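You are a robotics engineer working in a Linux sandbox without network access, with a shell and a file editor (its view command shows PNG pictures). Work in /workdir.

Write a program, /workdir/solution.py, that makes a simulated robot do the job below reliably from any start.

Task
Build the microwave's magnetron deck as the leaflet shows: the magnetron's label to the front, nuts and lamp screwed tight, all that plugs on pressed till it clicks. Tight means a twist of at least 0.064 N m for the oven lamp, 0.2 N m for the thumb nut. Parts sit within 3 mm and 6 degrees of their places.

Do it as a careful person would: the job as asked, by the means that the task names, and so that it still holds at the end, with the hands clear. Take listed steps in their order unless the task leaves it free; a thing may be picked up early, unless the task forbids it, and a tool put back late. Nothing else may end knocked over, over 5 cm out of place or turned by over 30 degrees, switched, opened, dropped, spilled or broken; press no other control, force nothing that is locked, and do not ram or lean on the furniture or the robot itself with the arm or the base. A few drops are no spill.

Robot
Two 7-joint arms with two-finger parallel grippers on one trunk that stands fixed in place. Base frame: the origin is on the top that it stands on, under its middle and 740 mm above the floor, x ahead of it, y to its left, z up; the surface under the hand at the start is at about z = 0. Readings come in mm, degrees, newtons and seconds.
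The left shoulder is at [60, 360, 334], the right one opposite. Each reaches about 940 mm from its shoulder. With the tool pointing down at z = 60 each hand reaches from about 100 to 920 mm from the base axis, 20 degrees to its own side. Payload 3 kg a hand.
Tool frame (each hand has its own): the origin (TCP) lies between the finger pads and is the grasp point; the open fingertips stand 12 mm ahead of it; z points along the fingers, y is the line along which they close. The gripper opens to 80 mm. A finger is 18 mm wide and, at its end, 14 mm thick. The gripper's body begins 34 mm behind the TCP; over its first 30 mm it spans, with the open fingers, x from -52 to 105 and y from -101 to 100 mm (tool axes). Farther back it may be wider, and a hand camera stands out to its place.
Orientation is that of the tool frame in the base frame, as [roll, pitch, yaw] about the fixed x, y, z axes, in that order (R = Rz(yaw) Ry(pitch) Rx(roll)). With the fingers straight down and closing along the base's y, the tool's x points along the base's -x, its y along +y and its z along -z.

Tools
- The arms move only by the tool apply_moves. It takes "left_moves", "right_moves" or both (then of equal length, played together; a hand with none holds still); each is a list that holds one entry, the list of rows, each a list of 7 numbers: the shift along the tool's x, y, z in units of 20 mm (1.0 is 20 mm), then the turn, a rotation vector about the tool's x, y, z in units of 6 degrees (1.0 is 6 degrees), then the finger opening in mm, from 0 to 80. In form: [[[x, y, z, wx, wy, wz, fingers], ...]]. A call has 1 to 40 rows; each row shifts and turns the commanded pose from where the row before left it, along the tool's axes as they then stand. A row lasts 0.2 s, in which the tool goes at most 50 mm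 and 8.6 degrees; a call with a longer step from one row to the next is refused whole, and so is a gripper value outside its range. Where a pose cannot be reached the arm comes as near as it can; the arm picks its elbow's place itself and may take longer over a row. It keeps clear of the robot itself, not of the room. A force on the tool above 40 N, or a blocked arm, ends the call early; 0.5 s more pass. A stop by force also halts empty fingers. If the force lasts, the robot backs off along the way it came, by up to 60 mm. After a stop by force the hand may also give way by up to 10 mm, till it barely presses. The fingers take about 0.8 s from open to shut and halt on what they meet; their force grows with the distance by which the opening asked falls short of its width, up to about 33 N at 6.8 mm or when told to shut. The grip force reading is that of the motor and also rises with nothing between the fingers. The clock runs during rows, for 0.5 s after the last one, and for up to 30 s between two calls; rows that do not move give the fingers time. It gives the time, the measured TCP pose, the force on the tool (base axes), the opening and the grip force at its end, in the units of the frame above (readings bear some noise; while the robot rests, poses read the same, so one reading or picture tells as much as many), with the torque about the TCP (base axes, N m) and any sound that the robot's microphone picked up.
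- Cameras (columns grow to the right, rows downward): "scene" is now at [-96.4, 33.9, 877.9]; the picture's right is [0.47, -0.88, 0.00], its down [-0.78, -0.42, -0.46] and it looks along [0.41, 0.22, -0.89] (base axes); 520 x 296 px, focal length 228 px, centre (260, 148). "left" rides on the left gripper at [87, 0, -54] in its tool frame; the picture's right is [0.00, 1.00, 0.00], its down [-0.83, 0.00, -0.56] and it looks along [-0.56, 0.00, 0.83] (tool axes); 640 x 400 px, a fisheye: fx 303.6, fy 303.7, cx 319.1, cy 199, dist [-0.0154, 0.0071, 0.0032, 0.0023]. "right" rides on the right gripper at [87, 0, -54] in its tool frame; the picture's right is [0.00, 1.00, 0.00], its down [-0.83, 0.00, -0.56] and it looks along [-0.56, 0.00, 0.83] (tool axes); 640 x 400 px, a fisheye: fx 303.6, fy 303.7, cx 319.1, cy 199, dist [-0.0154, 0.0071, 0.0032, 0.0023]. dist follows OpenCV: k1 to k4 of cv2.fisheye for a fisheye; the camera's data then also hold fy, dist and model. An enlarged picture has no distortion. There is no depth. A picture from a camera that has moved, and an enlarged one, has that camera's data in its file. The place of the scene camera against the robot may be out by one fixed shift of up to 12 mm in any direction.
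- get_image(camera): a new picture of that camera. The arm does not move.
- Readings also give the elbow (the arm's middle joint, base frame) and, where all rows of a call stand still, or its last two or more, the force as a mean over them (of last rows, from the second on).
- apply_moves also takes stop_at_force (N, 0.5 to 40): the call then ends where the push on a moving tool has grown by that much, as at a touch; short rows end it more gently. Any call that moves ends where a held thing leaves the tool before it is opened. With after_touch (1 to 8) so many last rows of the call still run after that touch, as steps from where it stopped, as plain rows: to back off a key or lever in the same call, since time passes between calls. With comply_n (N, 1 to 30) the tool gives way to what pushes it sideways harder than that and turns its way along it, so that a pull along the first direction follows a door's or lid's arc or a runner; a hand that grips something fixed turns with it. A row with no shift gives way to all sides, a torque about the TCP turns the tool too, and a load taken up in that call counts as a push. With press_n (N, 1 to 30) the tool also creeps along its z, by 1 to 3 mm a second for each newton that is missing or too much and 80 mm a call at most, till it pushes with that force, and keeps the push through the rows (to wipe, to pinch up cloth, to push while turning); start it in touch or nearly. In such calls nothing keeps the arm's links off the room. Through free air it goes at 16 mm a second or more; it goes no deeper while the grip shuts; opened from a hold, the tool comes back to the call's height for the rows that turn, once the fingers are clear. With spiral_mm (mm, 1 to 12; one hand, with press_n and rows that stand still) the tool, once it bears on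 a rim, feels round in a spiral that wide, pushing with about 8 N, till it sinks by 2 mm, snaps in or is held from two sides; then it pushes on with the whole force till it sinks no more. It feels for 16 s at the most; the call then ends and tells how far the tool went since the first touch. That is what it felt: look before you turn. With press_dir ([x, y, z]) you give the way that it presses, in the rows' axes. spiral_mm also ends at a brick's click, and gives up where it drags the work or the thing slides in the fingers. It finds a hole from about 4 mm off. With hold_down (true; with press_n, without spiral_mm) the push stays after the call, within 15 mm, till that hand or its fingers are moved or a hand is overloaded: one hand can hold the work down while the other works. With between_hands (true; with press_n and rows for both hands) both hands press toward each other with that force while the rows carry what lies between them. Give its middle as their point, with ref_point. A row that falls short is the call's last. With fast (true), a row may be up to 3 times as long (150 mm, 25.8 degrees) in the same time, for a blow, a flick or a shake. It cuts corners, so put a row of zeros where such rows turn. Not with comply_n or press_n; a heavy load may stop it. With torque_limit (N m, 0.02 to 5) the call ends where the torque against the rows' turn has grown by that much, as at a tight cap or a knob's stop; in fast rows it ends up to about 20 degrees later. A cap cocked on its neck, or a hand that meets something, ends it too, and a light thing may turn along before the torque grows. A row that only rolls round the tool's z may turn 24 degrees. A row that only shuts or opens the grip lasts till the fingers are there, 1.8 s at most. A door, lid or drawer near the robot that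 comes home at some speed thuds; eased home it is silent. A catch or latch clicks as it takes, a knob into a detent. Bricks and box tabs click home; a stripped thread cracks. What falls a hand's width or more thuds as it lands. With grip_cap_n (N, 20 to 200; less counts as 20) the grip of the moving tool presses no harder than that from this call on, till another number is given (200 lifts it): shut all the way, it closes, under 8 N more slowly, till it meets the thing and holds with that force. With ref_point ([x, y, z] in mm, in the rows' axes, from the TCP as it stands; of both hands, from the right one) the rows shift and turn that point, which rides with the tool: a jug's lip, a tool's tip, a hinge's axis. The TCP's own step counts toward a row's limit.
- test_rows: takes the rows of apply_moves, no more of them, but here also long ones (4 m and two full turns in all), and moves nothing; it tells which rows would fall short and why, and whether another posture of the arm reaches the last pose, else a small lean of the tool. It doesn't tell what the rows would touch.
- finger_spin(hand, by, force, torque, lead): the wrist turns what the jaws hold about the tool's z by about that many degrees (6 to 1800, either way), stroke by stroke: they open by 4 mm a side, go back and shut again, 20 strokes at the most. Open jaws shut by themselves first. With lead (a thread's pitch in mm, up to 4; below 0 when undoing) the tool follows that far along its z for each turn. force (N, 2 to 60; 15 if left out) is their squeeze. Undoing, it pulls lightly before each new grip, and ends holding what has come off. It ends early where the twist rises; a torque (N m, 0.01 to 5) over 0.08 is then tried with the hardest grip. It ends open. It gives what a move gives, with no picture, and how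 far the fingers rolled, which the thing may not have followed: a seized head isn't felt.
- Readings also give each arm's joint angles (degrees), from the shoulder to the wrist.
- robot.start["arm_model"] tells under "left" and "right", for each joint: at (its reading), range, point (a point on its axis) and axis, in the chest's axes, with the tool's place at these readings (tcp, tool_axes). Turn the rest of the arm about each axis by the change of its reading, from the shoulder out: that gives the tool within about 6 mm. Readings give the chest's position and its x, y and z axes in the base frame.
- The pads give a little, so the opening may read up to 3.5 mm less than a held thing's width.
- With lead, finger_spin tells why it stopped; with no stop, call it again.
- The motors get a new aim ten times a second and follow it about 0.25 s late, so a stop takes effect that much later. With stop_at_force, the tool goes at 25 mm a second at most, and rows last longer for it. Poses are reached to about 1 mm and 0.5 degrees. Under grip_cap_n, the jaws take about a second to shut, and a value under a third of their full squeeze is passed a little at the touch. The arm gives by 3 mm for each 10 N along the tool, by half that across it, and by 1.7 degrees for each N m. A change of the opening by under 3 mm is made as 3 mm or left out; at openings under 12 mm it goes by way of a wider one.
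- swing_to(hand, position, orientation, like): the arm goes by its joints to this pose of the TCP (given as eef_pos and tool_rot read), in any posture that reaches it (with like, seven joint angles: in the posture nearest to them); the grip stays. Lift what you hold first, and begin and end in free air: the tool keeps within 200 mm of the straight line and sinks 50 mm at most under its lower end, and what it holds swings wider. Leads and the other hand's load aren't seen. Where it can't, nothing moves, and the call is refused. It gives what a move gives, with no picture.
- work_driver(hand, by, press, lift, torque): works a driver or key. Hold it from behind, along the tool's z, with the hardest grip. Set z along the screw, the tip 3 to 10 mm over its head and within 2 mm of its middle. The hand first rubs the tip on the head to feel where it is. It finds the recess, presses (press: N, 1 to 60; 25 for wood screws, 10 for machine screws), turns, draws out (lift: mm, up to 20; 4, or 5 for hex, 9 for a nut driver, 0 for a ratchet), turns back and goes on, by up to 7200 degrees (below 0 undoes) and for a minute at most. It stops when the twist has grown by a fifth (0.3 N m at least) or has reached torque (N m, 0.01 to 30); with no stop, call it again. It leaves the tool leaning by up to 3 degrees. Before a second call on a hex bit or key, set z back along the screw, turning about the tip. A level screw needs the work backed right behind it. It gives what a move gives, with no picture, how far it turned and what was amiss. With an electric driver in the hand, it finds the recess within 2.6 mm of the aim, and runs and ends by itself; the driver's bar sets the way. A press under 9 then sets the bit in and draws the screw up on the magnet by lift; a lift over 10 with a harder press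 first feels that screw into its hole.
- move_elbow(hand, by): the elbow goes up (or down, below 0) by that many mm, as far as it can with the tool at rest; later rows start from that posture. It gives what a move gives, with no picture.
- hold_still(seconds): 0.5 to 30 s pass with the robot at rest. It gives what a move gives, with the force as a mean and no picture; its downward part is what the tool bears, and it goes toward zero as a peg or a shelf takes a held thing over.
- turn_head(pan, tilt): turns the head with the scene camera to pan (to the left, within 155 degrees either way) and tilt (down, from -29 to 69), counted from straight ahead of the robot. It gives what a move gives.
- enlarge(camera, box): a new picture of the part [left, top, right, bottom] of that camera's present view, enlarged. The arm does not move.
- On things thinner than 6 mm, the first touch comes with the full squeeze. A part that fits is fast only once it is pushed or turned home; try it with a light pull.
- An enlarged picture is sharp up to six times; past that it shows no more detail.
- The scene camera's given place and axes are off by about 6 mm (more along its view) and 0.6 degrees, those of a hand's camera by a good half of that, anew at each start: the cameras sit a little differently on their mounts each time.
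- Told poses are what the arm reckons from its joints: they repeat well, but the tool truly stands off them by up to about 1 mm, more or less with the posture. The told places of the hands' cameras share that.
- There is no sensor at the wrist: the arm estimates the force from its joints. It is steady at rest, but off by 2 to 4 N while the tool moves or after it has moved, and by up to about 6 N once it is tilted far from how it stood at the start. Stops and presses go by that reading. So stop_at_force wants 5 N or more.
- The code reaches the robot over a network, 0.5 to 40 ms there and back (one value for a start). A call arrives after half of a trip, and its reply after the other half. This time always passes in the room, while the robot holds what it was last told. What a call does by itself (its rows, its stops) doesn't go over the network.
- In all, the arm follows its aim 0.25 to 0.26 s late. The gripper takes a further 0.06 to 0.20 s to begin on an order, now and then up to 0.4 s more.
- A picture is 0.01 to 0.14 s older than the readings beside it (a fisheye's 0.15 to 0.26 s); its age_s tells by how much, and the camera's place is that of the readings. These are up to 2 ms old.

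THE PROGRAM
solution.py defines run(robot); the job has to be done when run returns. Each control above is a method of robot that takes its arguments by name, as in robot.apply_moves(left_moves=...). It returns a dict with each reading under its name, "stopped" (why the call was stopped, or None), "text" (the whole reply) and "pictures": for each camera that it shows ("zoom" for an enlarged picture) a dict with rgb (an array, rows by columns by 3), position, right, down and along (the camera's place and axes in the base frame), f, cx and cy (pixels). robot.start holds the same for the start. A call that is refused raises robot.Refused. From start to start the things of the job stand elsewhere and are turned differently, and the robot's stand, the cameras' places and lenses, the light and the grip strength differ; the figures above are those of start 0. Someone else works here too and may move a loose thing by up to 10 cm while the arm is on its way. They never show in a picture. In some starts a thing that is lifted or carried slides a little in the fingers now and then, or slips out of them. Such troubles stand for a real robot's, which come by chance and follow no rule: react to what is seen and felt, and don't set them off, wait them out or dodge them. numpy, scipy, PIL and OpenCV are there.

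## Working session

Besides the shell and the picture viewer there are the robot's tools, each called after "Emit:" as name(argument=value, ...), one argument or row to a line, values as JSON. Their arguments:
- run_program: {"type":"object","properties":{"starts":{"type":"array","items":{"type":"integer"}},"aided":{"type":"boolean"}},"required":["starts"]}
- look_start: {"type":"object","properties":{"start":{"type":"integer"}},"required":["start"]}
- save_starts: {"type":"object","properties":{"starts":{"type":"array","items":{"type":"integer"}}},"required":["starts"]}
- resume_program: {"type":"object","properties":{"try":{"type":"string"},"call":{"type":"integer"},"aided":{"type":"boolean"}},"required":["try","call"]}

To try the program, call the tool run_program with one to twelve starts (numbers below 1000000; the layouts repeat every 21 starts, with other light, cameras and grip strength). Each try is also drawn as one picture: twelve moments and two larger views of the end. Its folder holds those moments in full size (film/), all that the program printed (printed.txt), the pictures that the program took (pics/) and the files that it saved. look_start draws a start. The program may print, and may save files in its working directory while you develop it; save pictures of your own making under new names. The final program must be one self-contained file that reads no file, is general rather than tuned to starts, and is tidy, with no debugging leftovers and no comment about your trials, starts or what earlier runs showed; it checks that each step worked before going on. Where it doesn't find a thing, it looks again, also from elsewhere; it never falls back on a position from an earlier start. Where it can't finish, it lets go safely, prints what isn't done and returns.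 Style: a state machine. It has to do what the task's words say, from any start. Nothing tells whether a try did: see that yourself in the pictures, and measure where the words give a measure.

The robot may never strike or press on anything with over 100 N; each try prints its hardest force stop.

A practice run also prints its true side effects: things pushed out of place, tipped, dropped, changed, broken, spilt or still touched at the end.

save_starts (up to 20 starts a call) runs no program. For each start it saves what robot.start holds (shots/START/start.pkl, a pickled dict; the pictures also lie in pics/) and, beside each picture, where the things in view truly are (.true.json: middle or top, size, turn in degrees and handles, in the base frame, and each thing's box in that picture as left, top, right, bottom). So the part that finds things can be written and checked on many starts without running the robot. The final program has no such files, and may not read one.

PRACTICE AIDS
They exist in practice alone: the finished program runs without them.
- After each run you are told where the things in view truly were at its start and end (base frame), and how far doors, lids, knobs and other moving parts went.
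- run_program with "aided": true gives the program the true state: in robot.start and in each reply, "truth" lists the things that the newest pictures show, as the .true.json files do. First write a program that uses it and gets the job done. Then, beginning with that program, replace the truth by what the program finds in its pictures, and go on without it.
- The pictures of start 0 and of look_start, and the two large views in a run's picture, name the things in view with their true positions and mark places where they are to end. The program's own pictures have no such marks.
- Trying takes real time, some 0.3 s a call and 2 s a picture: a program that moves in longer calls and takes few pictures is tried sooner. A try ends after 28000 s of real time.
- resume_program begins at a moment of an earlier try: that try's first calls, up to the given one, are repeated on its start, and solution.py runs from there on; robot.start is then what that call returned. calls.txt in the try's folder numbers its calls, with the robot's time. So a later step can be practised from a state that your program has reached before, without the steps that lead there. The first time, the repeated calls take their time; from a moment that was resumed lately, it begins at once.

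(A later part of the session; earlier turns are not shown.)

```bash
cd /workdir; ls; ls dev dev/src; wc -l dev/src/*.py; cat dev/src/h_job.py
```

```text
dev
pics
runs
shots
solution.py
start0
dev:
__pycache__
a_geom_old.py
all.sh
c_fit_old.py
calib.pkl
calib2.pkl
ck.py
colours.pkl
data.py
deck.pkl
deck2.pkl
deck3.pkl
ex.py
exp1.py
exp2.py
fake.py
fit_deck.py
fit_fing.py
fit_parts.py
fits.pkl
harness.py
kin.py
lg.sh
lib.py
meas.py
models.py
mont.py
mup.py
parts.pkl
pfit.py
refit.py
src
src_v1
src_v2
sv.py
t1.py
t2.py
t3.py
tcol.py
tdet.py
tmap.py
tplan.py
tstroke.py
world0.pkl
world1.pkl
world2.pkl
world3.pkl
world4.pkl
world5.pkl
world6.pkl
world7.pkl
world8.pkl
world9.pkl

dev/src:
a_geom.py
b_shapes.py
c_fit.py
c_search.py
d_arm.py
e_body.py
f_plan.py
g_steps.py
h_job.py
   264 dev/src/a_geom.py
   203 dev/src/b_shapes.py
   212 dev/src/c_fit.py
   256 dev/src/c_search.py
   260 dev/src/d_arm.py
   262 dev/src/e_body.py
   263 dev/src/f_plan.py
    42 dev/src/g_steps.py
   545 dev/src/h_job.py
  2307 total
# ---------------------------------------------------------------------------
# The job, as a state machine: each state returns the next
# ---------------------------------------------------------------------------

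SURVEY_SPOTS = ((470, 700), (170, 700), (470, 380), (190, 380), (190, 70), (470, 70), (470, -240), (190, -240),
                (170, -560), (470, -560))
PARTS = {MAGNETRON: 1, MOTOR: 1, DUCT: 1, LID: 1, WHEEL: 1, CAPACITOR: 1, RELAY: 1, GASKET: 1, BOOT: 1, LAMP: 1,
         CUTOUT: 1, FUSE: 1, NUT: 4, GROMMET: 2}
TOUCH = 8.0
MOST_SETBACKS = 4


def from_above(slant, avoided=()):
    """Rates directions to look from: best at this slant, and well away from those already used."""
    return lambda direction: (abs(angle(direction, Z) - slant) / 13
                              + sum(max(0, 55 - angle(direction, used)) / 10 for used in avoided))


def around(centre, radius):
    return centre + radius * np.vstack([X, -X, Y, -Y, Z, -Z])


def corners_of(thing):
    return move(thing.pose, thing.kind.shape.corners)


class Job:
    """`source` and `goal` are the stances in which the part is taken up and put down; `direct` tells that the goal is
    its seat, and `target` is where the hand has seen that seat."""

    def __init__(self, robot):
        self.body = Body(robot)
        self.steps = leaflet_steps()
        self.step = self.part = self.hand = self.grip = self.source = self.goal = self.target = None
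        self.direct, self.astray = True, False
        self.views, self.tried, self.refuted = [], [], []
        self.setbacks = self.misses = 0

    def run(self):
        state = self.rise
        while state:
            try:
                state = state()
            except Setback as setback:
                state = self.after(setback)

    def after(self, setback):
        """The state that follows a setback."""
        print('SETBACK', setback)  # dev
        self.setbacks += 1
        if self.grip:
            self.tried.append((self.grip, self.hand))
        if self.setbacks <= MOST_SETBACKS:
            return self.recover
        print(f'Giving up: {setback}')
        return self.give_up

    # -- What is where

    def others(self, *left_out):
        return [thing for thing in self.body.things if thing not in left_out and thing.kind is not UNKNOWN]

    def fitted(self):
        return [step.part for step in self.steps if step.part]

    def loose(self, kind):
        return [thing for thing in self.body.known(kind) if thing not in self.fitted()]

    def base(self):
        return self.body.known(self.step.base)[0]

    def seat(self):
        return self.base().pose @ self.step.seat

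    def look_round(self, points, distance, count, slant=35, border=0):
        """Pictures of the points from several sides, and from yet others after each setback."""
        views = []
        used = [DIRECTIONS[k] for k in self.body.random.integers(len(DIRECTIONS), size=min(self.setbacks, 2))]
        for _ in range(count):
            views.append(self.body.look(points, distance, from_above(slant, used), border=border))
            used.append(views[-1].pose[:3, 3] - points.mean(0))
        return views

    def take_stock(self, views, kinds):
        """Adds the things of these kinds that are missing and show in the views."""
        body = self.body

        def allowed(place):
            return body.on_table(place) and sum(np.linalg.norm((place - spot)[:2]) < 25 for spot in self.refuted) < 2

        for kind in kinds:
            missing = PARTS.get(kind, 1) - len(body.known(kind))
            if missing > 0:
                body.things += [thing for _, thing in detect(kind, views, self.others(), allowed, missing)]

    def sight_part(self):
        """Takes a picture of the loose part and sets its pose by that and the earlier ones."""
        part, others = self.part, self.others(self.part)
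        view = self.body.picture(self.hand, corners_of(part), 0.3, slop=0.1)
        alone, sightings = refine(part, [view], others, narrowing(3.5, 0.9), (3, 3, 1), 0.5)
        print('  part %.2f share %.2f' % (agreement(sightings), sightings[0].share), end='')  # dev
        if sightings[0].share > 0.25:
            if agreement(sightings) < 0.25:
                raise Setback(f'the {part.kind.name} is not where it was')
            for earlier in self.views:
                earlier.slop = max(earlier.slop, 0.4 if earlier.hand is view.hand else 3.0)
            self.views.append(view)
            found, _ = refine(alone, self.views, others, narrowing(3.5, 0.7), 1.5, 2)
            print('', (found.middle - part.middle).round(1), np.round(part.kind.misfit(found.pose, part.pose), 1), end='')  # dev
            part.pose = part.kind.nearest(found.pose, part.pose)
        print()  # dev

    def sight_load(self, view):
        """Finds how the part lies in the fingers; it may have slid down or swung between them."""
        hand, fits = self.hand, []
        down = unit(-hand.pose[2, :3] * [1, 0, 1])
        for slide, swing in [(0, 0), *itertools.product((0, 4, 8), (-18, -6, 6, 18)), (4, 0), (8, 0), (-4, 0)]:
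            path = [frame(slide * down) @ turn(Y, swing), Play((1.0, 0.4, 0.7), (1.5, 5, 1.5)), hand.hold]
            held = Sighting(view, hand.load.kind.shape, [inv(view.pose) @ view.cover[0].pose, *path], (), view.cover[1])
            agreed = adjust([held], narrowing(2.5, 0.6))
            fits.append((agreed * (0.8 if fits else 1), product(path)))
        agreed, hold = max(fits, key=lambda fit: fit[0])
        print('  in hand %.2f (%.2f, next %.2f)' % (agreed, fits[0][0], max(f[0] for f in fits[1:])), (hold @ inv(hand.hold))[:3, 3].round(1), rotvec(hold @ inv(hand.hold)).round(1), end='')  # dev
        if agreed > 0.2:
            hand.hold, hand.load.pose = hold, hand.pose @ hold

    def sight_seat(self):
        """The seat's pose by the pictures in `views`, or None if its base does not show where it was."""
        base = self.base()
        others, stiff = self.others(base, *[hand.load for hand in self.body.hands]), base.kind is DECK
        fits = [refine(base, self.views, others, narrowing(reach, 0.6), reach / 2.5, (0.2, 0.2, reach / 12) if stiff else 1)
                for reach in (2.5, 7)]
        found, sightings = max(fits, key=lambda fit: agreement(fit[1]) * (1 if fit is fits[0] else 0.85))
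        print('  base %.2f %.2f' % tuple(agreement(f[1]) for f in fits), ((found.pose @ self.step.seat)[:3, 3] - self.seat()[:3, 3]).round(1), rotvec(found.pose @ inv(base.pose)).round(2))  # dev
        return found.pose @ self.step.seat if agreement(sightings) > 0.2 else None

    def sight_target(self):
        """Takes a picture of the seat and of the part, and sets `target` by it."""
        hand, kind = self.hand, self.step.kind
        points = np.vstack([corners_of(self.part), corners_of(Thing(kind, self.target)), around(self.target[:3, 3], 25)])
        self.views.append(self.body.picture(hand, points, 0.1, slop=0.1))
        if hand.load:
            self.sight_load(self.views[-1])
        seat = self.sight_seat()
        if seat is None:
            self.astray = True
            raise Setback(f'the {self.step.base.name} is not where it was')
        self.target = kind.nearest(seat, self.target)

    def close_in(self, stance, sight):
        """Takes the hand along the stance's way. Before and after, `sight` looks and gives the pose to make for."""
        tool = sight()
        self.body.feel(self.hand, *[offset @ tool for offset in stance.way[1:]])
        return sight()

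    def height(self):
        """How far the part in the hand is over its seat."""
        return float(self.part.pose[2, 3] - self.target[2, 3])

    def penalty(self, grip, hand):
        """Grips like those that have been tried on this part come later."""
        return sum(2 + 3 * (grip is old) for old, user in self.tried if user is hand and abs(grip.lean - old.lean) < 15)

    # -- States: getting to know the table

    def rise(self):
        """Lifts both hands over everything that may stand on the table."""
        body = self.body
        for hand in body.hands:
            x, _, z = hand.pose[:3, 3]
            body.glide(hand, shift(z=420 - z) @ hand.pose, shift(min(0, 480 - x), 0, 430 - z) @ hand.pose)
        body.things = [Thing(MAST, np.eye(4)), Thing(UNKNOWN, np.eye(4)), Thing(WALL, shift(680) @ turn(Z, -90)),
                       *[Thing(LEAFLET, shift(470, y) @ turn(Z, -90)) for y in (-100, 300)]]
        return self.survey

    def survey(self):
        """Looks over the table, sets the cameras right by the deck, and finds all things."""
        body = self.body
        views = [body.look(grid(3, 63) + [x, y, 5], 500, from_above(0)) for x, y in SURVEY_SPOTS]
        fingers = []
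        for hand in body.hands:
            if all(view.hand is not hand for view in views):
                views.append(body.look(grid(3, 63) + [300, 0, 5], 500, from_above(0), [hand]))
            tips = move(hand.pose, list(itertools.product((-9, 9), (-55, 55), (-6, 12))))
            fingers.append(body.picture(hand, tips, 0.03))
            hand.mat = np.median([mat for view in views if view.hand is hand
                                  for mat in [mat_colour(view.rgb)] if mat is not None], axis=0)
        known = body.known(MAST)
        found = guesses(DECK, [Evidence(view, DECK, known) for view in views], lambda place: 50 < place[0] < 520)
        if not found:
            raise Setback('the deck is not to be seen')
        overhead = best_views(found[0][1], views, known, 4)
        deck, _ = calibrate(fingers + overhead, found[0][1], known, narrowing(20, 4))
        close = []
        for hand in body.hands[::1 if body.active is body.hands[0] else -1]:
            used = []
            for x in (-110, 110, 0):
                points = move(deck.pose, grid(1, 100) + [x, 0, 45])
                close.append(body.look(points, 340, from_above(35, used), [hand]))
                used.append(close[-1].pose[:3, 3] - points.mean(0))
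        for reaches in (narrowing(9, 3), narrowing(2.5, 0.7)):
            deck, agreed = calibrate(fingers + overhead + close, deck, known, reaches)
        if agreed < 0.35:
            raise Setback('the deck is not made out')
        _, leaflet = find_leaflet(views, known + [deck], deck)
        body.things = known + [deck, leaflet, Thing(WALL, leaflet.pose @ shift(y=207))]
        views += close
        self.take_stock(views, [NUT_TRAY])
        for _ in LONG_TRAYS:
            found = [entry for kind in LONG_TRAYS if not body.known(kind)
                     for entry in detect(kind, views, self.others(), body.on_table, yaws=np.arange(-126, -53, 12.0))]
            body.things += [max(found, key=lambda entry: entry[0])[1]] if found else []
        self.take_stock(views, [*PARTS, STAND])
        return self.choose

    def choose(self):
        """Turns to the first step that is not done, and to the nearest part for it."""
        self.step = next((step for step in self.steps if not step.part), None)
        if self.step is None:
            return self.finish
        parts = self.loose(self.step.kind)
        if not parts:
            return self.search
        self.part = min(parts, key=lambda part: np.linalg.norm(part.middle - self.seat()[:3, 3]))
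        return self.study

    def study(self):
        """Takes a close look from two sides at the part and at what lies next to it."""
        body, part, kind = self.body, self.part, self.part.kind
        radius, middle = kind.shape.radius, frame(kind.shape.centre)
        self.views = self.look_round(np.vstack([corners_of(part), around(part.middle, 32)]), 200 + radius, 2, border=0.2)
        hints = [part] + [Thing(kind, part.pose @ middle @ turn(Z, 180) @ inv(middle))] * (kind.fold == 1)
        found = detect(kind, self.views, self.others(part), lambda place: np.linalg.norm(place - part.middle) < radius + 50,
                       finest=0.9, hints=hints)
        if not found:
            body.things.remove(part)
            self.refuted.append(part.middle)
            raise Setback(f'the {kind.name} is not where it was')
        print('  study %.2f' % found[0][0], np.round(kind.misfit(part.pose, found[0][1].pose), 1), found[0][1].middle.round(), found[0][1].pose[2, :3].round(2))  # dev
        part.pose = shift(z=max(0, -kind.shape.lowest(found[0][1].pose))) @ found[0][1].pose
        for thing in self.others(part, *self.fitted()):
            if (thing.kind in PARTS or thing.kind in TRAYS) and thing.kind.shape.distance(move(inv(thing.pose), [part.middle]))[0] < radius + 40:
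                seen, sightings = refine(thing, self.views, self.others(thing), narrowing(4, 0.9), (3, 3, 1.5), 1 if thing.kind.flat else 3)
                print('    next to', thing.kind.name, '%.2f %.2f' % (agreement(sightings), max(s.share for s in sightings)), (seen.middle - thing.middle).round(1))  # dev
                if agreement(sightings) > 0.3 and max(sighting.share for sighting in sightings) > 0.2:
                    thing.pose = seen.pose
        return self.verdict() or self.plan

    def search(self):
        """Looks for a part for this step: round where it was last, then all over the table and from other sides."""
        body, kind = self.body, self.step.kind
        last = self.part.middle if self.part and self.part.kind is kind else self.seat()[:3, 3]
        spots = sorted(SURVEY_SPOTS, key=lambda spot: np.linalg.norm(spot - last[:2]))
        self.take_stock(self.look_round(grid(2, 60) + [*last[:2], 10], 400, 2, 20), [kind])
        for slant in (15, 40):
            views = []
            for x, y in spots:
                if self.loose(kind):
                    return self.choose
                views += self.look_round(grid(3, 63) + [x, y, 5], 470, 1, slant)
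                self.take_stock(views[-3:], [kind])
            body.things = [thing for thing in body.things if thing.kind not in PARTS or thing in self.fitted()]
            self.take_stock(views, dict.fromkeys([kind, *PARTS]))
        if self.loose(kind):
            return self.choose
        self.setbacks += 3
        raise Setback(f'no {kind.name} is to be seen')

    # -- States: taking a part to its seat

    def goal_sites(self):
        """The part where it is let go on its seat; a round one also in finer turns."""
        step = self.step
        height = step.bearing - 1 if step.twist else 0
        for notch in (15, 3)[:1 + (step.kind.fold == ROUND)]:
            yield Site(self.body, self.part, shift(z=height) @ self.seat(), step.entry - height + 6, notch=notch)

    def plan(self):
        """Chooses the hand and the grip; if none serves at both ends, a place to lay the part down on the way."""
        body, part = self.body, self.part
        self.step.fast = False
        source = Site(body, part, part.pose, max(20, self.step.entry + 4), 0.55)
        for goal in self.goal_sites():
            plan = best_grip([source, goal], body.hands, self.penalty)
            if plan:
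                break
        self.direct = plan is not None
        if not self.direct and best_grip([source], body.hands) and best_grip([goal], body.hands):
            plan = stopover(body, part, goal, lambda site: best_grip([source, site], body.hands, self.penalty))
        if plan is None:
            raise Setback(f'there is no way to bring the {part.kind.name} to its seat')
        self.grip, (self.source, self.goal) = plan[1]
        self.hand = self.source.hand
        print('  plan %.1f' % plan[0], self.hand.side, 'lean', self.grip.lean, 'width', self.grip.width, 'direct', self.direct, 'open %.0f %.0f' % (self.source.opening, self.goal.opening), 'way', len(self.source.way), len(self.goal.way))  # dev
        return self.pick

    def pick(self):
        """Goes down round the part with open fingers, grips it and lifts it."""
        body, hand, part, stance = self.body, self.hand, self.part, self.source
        body.travel(hand, stance.joints)
        body.open_to(hand, stance.opening)
        part.pose = part.kind.nearest(part.pose, stance.at)

        def sight():
            self.sight_part()
            return part.pose @ self.grip.tool

        tool = self.close_in(stance, sight)
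        body.feel(hand, stance.way[-1] @ tool, tool)
        body.open_to(hand, 0, grip_cap_n=200)
        print('  gripped %.1f of %.1f' % (hand.opening, self.grip.width), np.round(gap(hand.pose, tool), 1))  # dev
        if abs(hand.opening + 1.5 - self.grip.width) > 4.5:
            raise Setback(f'the fingers missed the {part.kind.name}')
        hold = inv(hand.pose) @ part.pose
        seated = hold @ self.grip.tool
        hand.load, hand.hold = part, shift(y=-seated[1, 3]) @ align(seated[:3, 1], Y) @ hold
        if body.glide(hand, hand.trail[-1], step=5, stop_at_force=20)['stopped']:
            hand.load, self.step.fast = None, self.step.clicks
            raise Setback(f'the {part.kind.name} does not come free')
        hand.trail.pop()
        self.misses = 0
        return self.carry if self.direct else self.set_down

    def replan(self):
        """Chooses anew where to take the part, as it now lies in the fingers."""
        body, hand = self.body, self.hand
        body.back_out(hand)
        self.grip = Grip(inv(hand.hold), hand.opening + 1, self.grip.lean)
        for goal in self.goal_sites():
            plan = goal.stance(self.grip, hand) if self.misses < 4 else None
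            if plan:
                break
        self.direct = plan is not None
        plan = plan or stopover(body, self.part, goal, lambda site: site.stance(self.grip, hand))
        if plan is None:
            raise Setback(f'there is no place to put the {self.part.kind.name}')
        self.goal = plan[1]
        return self.carry if self.direct else self.set_down

    def carry(self):
        """Brings the part over its seat."""
        body, hand, stance = self.body, self.hand, self.goal
        body.travel(hand, stance.joints)
        self.views, self.target = [], self.step.kind.nearest(self.seat(), stance.at)
        self.sight_target()
        slid, swung = gap(inv(hand.hold), self.grip.tool)
        if slid > 4 or swung > 8:
            return self.replan
        raised = frame(Z * (stance.at[2, 3] - self.seat()[2, 3]))
        body.feel(hand, *[offset @ raised @ self.target @ inv(hand.hold) for offset in stance.way[1:]])
        return self.insert

    def insert(self):
        """Lines the part up by sight and lowers it till it bears. If it lands on a rim, tries again, then by feel."""
        body, hand, step = self.body, self.hand, self.step
        self.sight_target()
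        tool = self.target @ inv(hand.hold)
        over = shift(z=step.entry + 6) @ tool
        body.ensure_reach(hand, over, shift(z=step.bearing) @ tool)
        body.feel(hand, shift(z=step.entry + 3) @ tool)
        hand.trail[-1] = over
        body.clicked = False
        print('  off', (hand.pose[:3, 3] - tool[:3, 3]).round(1), rotvec(hand.pose @ inv(tool)).round(1), end='')  # dev
        body.glide(hand, shift(z=min(step.bearing - 3, 0)) @ tool, step=1.2, stop_at_force=TOUCH)
        print('  down to %.1f' % self.height(), hand.force.round(1))  # dev
        rim = (step.entry + step.bearing) / 2
        if self.height() > rim and self.misses and not body.clicked:
            body.press(hand, 12, 3, spiral_mm=3)
            print('  spiral to %.1f' % self.height(), (hand.pose[:3, 3] - tool[:3, 3]).round(1), hand.force.round(1))  # dev
        if self.height() <= rim or body.clicked:
            return self.press
        self.misses += 1
        body.glide(hand, hand.trail.pop(), step=3)
        if self.misses >= 4:
            raise Setback(f'the {step.kind.name} does not go in')
        return self.insert

    def press(self):
        """Pushes the part home: till it clicks, if it is one that does."""
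        body, step = self.body, self.step
        if step.clicks:
            for force in (20, 30):
                if not body.clicked:
                    body.press(self.hand, force, 8)
                    print('  pressed to %.1f' % self.height(), self.hand.force.round(1), body.clicked)  # dev
            step.fast = body.clicked
        elif self.height() > step.bearing + 0.5:
            body.press(self.hand, 12, 6)
            print('  pressed to %.1f' % self.height(), self.hand.force.round(1), body.clicked)  # dev
        self.let_go()
        return self.check

    def set_down(self):
        """Lays the part on the table."""
        body, hand, stance = self.body, self.hand, self.goal
        body.travel(hand, stance.joints)
        self.sight_load(body.picture(hand, corners_of(self.part), 0.2))
        tool = stance.at @ inv(hand.hold)
        body.feel(hand, *[offset @ tool for offset in stance.way[1:]])
        hand.trail.append(hand.pose)
        body.glide(hand, shift(z=-2) @ tool, step=1.5, stop_at_force=6)
        self.let_go()
        body.back_out(hand)
        self.setbacks += 1
        return self.study if self.setbacks <= MOST_SETBACKS else self.give_up

    def let_go(self):
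        """Opens the fingers and lifts them off the part."""
        body, hand = self.body, self.hand
        hand.load = None
        body.open_to(hand, self.goal.opening)
        body.glide(hand, frame(Z * (hand.trail.pop() - hand.pose)[2, 3]) @ hand.pose, step=5)

    def screw(self):
        """Turns the part clockwise, stroke by stroke, till it is tight."""
        body, step = self.body, self.step
        for notch in (15, 2):
            plan = best_stroke(Site(body, self.part, self.seat(), step.entry + 6, notch=notch), body.hands, self.penalty)
            if plan:
                break
        else:
            raise Setback(f'there is no way to turn the {step.kind.name}')
        self.grip, self.goal, degrees = plan[1]
        self.hand = hand = self.goal.hand
        print('  stroke %.1f' % plan[0], hand.side, 'lean', self.grip.lean, 'span', degrees, 'open', self.goal.opening, 'way', len(self.goal.way))  # dev
        body.travel(hand, self.goal.joints)
        body.open_to(hand, self.goal.opening)
        self.views, self.target = [], self.goal.at

        def sight():
            self.sight_target()
            return self.target @ self.grip.tool

        tool = self.close_in(self.goal, sight)
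        body.feel(hand, self.goal.way[-1] @ tool, tool)
        axis, sink = frame(self.target[:3, 3]), 0.7 + step.lead * degrees / 360
        arc = [axis @ shift(z=sink * (0.5 - share)) @ turn(Z, -degrees * share) @ inv(axis) @ tool
               for share in np.linspace(0, 1, 1 + int(np.ceil(degrees / 7.9)))]
        body.ensure_reach(hand, *arc)
        step.fast = self.tighten(arc, degrees)
        self.let_go()
        return self.check

    def tighten(self, arc, degrees):
        body, hand, step = self.body, self.hand, self.step
        for _ in range(int((step.bearing + 2) / step.lead * 360 / degrees)):
            body.stroke(hand, arc, 0, 30 if step.twist > 0.1 else 20)
        print()  # dev
        return True

    def check(self):
        """Looks at the part from just above it and from free air."""
        body, hand, part = self.body, self.hand, self.part
        if self.step.fast:
            part.pose = self.target
        self.views = [body.picture(hand, corners_of(part), 0.4, slop=0.1)]
        body.back_out(hand)
        self.views.append(body.picture(hand, np.vstack([corners_of(part), around(part.middle, 40)]), 0.2, slop=0.1))
        found, sightings = refine(part, self.views, self.others(part), narrowing(3, 0.7), 2, 3)
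        print('  check %.2f share %.2f' % (agreement(sightings), max(s.share for s in sightings)), end='')  # dev
        part.pose = found.pose
        state = agreement(sightings) > 0.25 and self.verdict()
        if not state:
            raise Setback(f'the {part.kind.name} does not sit right')
        return state

    def verdict(self):
        """The next state if the views show the part on its seat, else None."""
        step, part = self.step, self.part
        seat = self.sight_seat() if gap(part.pose, self.seat())[0] < 30 else None
        if seat is None:
            return None
        offset = part.kind.nearest(inv(seat) @ part.pose, np.eye(4))
        print('  verdict', offset[:3, 3].round(1), rotvec(offset).round(1), step.fast)  # dev
        if step.twist and not step.fast and part.kind.same(offset, shift(z=np.clip(offset[2, 3], 0, step.bearing + 2)), 3, 10):
            part.pose = self.seat() @ shift(z=offset[2, 3])
            return self.screw
        if not (part.kind.same(offset, np.eye(4), 3, 8) if step.fast
                else not step.clicks and not step.twist and part.kind.same(offset, np.eye(4), 2.5, 4.5)):
            return None
        part.pose, step.part = self.seat() @ (np.eye(4) if step.fast else offset), part
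        self.setbacks, self.grip, self.tried, self.refuted = 0, None, [], []
        for hand in self.body.hands:
            hand.arm.shunned = []
        return self.choose

    # -- States: setbacks, and the end

    def recover(self):
        """Gets the hands back to free air, and takes the step up again."""
        for hand in self.body.hands:
            if hand.trail and not hand.load:
                self.body.open_to(hand, min(WIDE, max(hand.asked, self.grip.width + 6)))
            self.body.back_out(hand)
        if self.step is None:
            return self.finish if self.fitted() else self.survey
        if self.astray:
            return self.locate
        if any(hand.load for hand in self.body.hands):
            return self.replan
        return self.study if self.part in self.loose(self.step.kind) else self.search

    def locate(self):
        """Finds the deck anew, and with it all that is fitted."""
        deck, fits = self.body.known(DECK)[0], []
        views = self.look_round(corners_of(deck), 450, 2, 15, 0.2)
        others = self.others(deck, *self.fitted())
        found = guesses(DECK, [Evidence(view, DECK, others) for view in views], self.body.on_table)
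        for guess in [deck] + [thing for _, thing in found[:3]]:
            riders = [Thing(part.kind, guess.pose @ inv(deck.pose) @ part.pose) for part in self.fitted()]
            fits.append(refine(guess, views, others + riders, narrowing(15, 1.5), *DECK.slack))
        change = max(fits, key=lambda fit: agreement(fit[1]))[0].pose @ inv(deck.pose)
        print('  deck', [round(agreement(f[1]), 2) for f in fits], (move(change, deck.middle) - deck.middle).round(1), rotvec(change).round(2))  # dev
        on_deck = [part for part in self.loose(self.step.kind) if gap(part.pose, self.seat())[0] < 15]
        for thing in [deck, *self.fitted(), *on_deck]:
            thing.pose = change @ thing.pose
        self.astray = False
        return self.recover

    def finish(self):
        """Takes both hands away from the work."""
        for hand in self.body.hands[::1 if self.body.active is self.body.hands[0] else -1]:
            self.body.travel(hand, PARKED)
        return self.report

    def give_up(self):
        """Lowers what is held till it bears, lets go, and leaves."""
        body, hand = self.body, self.hand or self.body.active
        with contextlib.suppress(Setback):
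            if hand.load:
                hand.trail.append(hand.pose)
                body.glide(hand, shift(z=-2 - hand.load.kind.shape.lowest(hand.load.pose)) @ hand.pose, step=5, stop_at_force=6)
                hand.load = None
        with contextlib.suppress(Setback):
            body.open_to(hand, min(WIDE, hand.opening + 10))
            self.finish()
        return self.report

    def report(self):
        undone = [step.kind.name for step in self.steps if not step.part]
        print('Not done: ' + ', '.join(undone) if undone else 'The magnetron deck is built.')


def run(robot):
    Job(robot).run()
```

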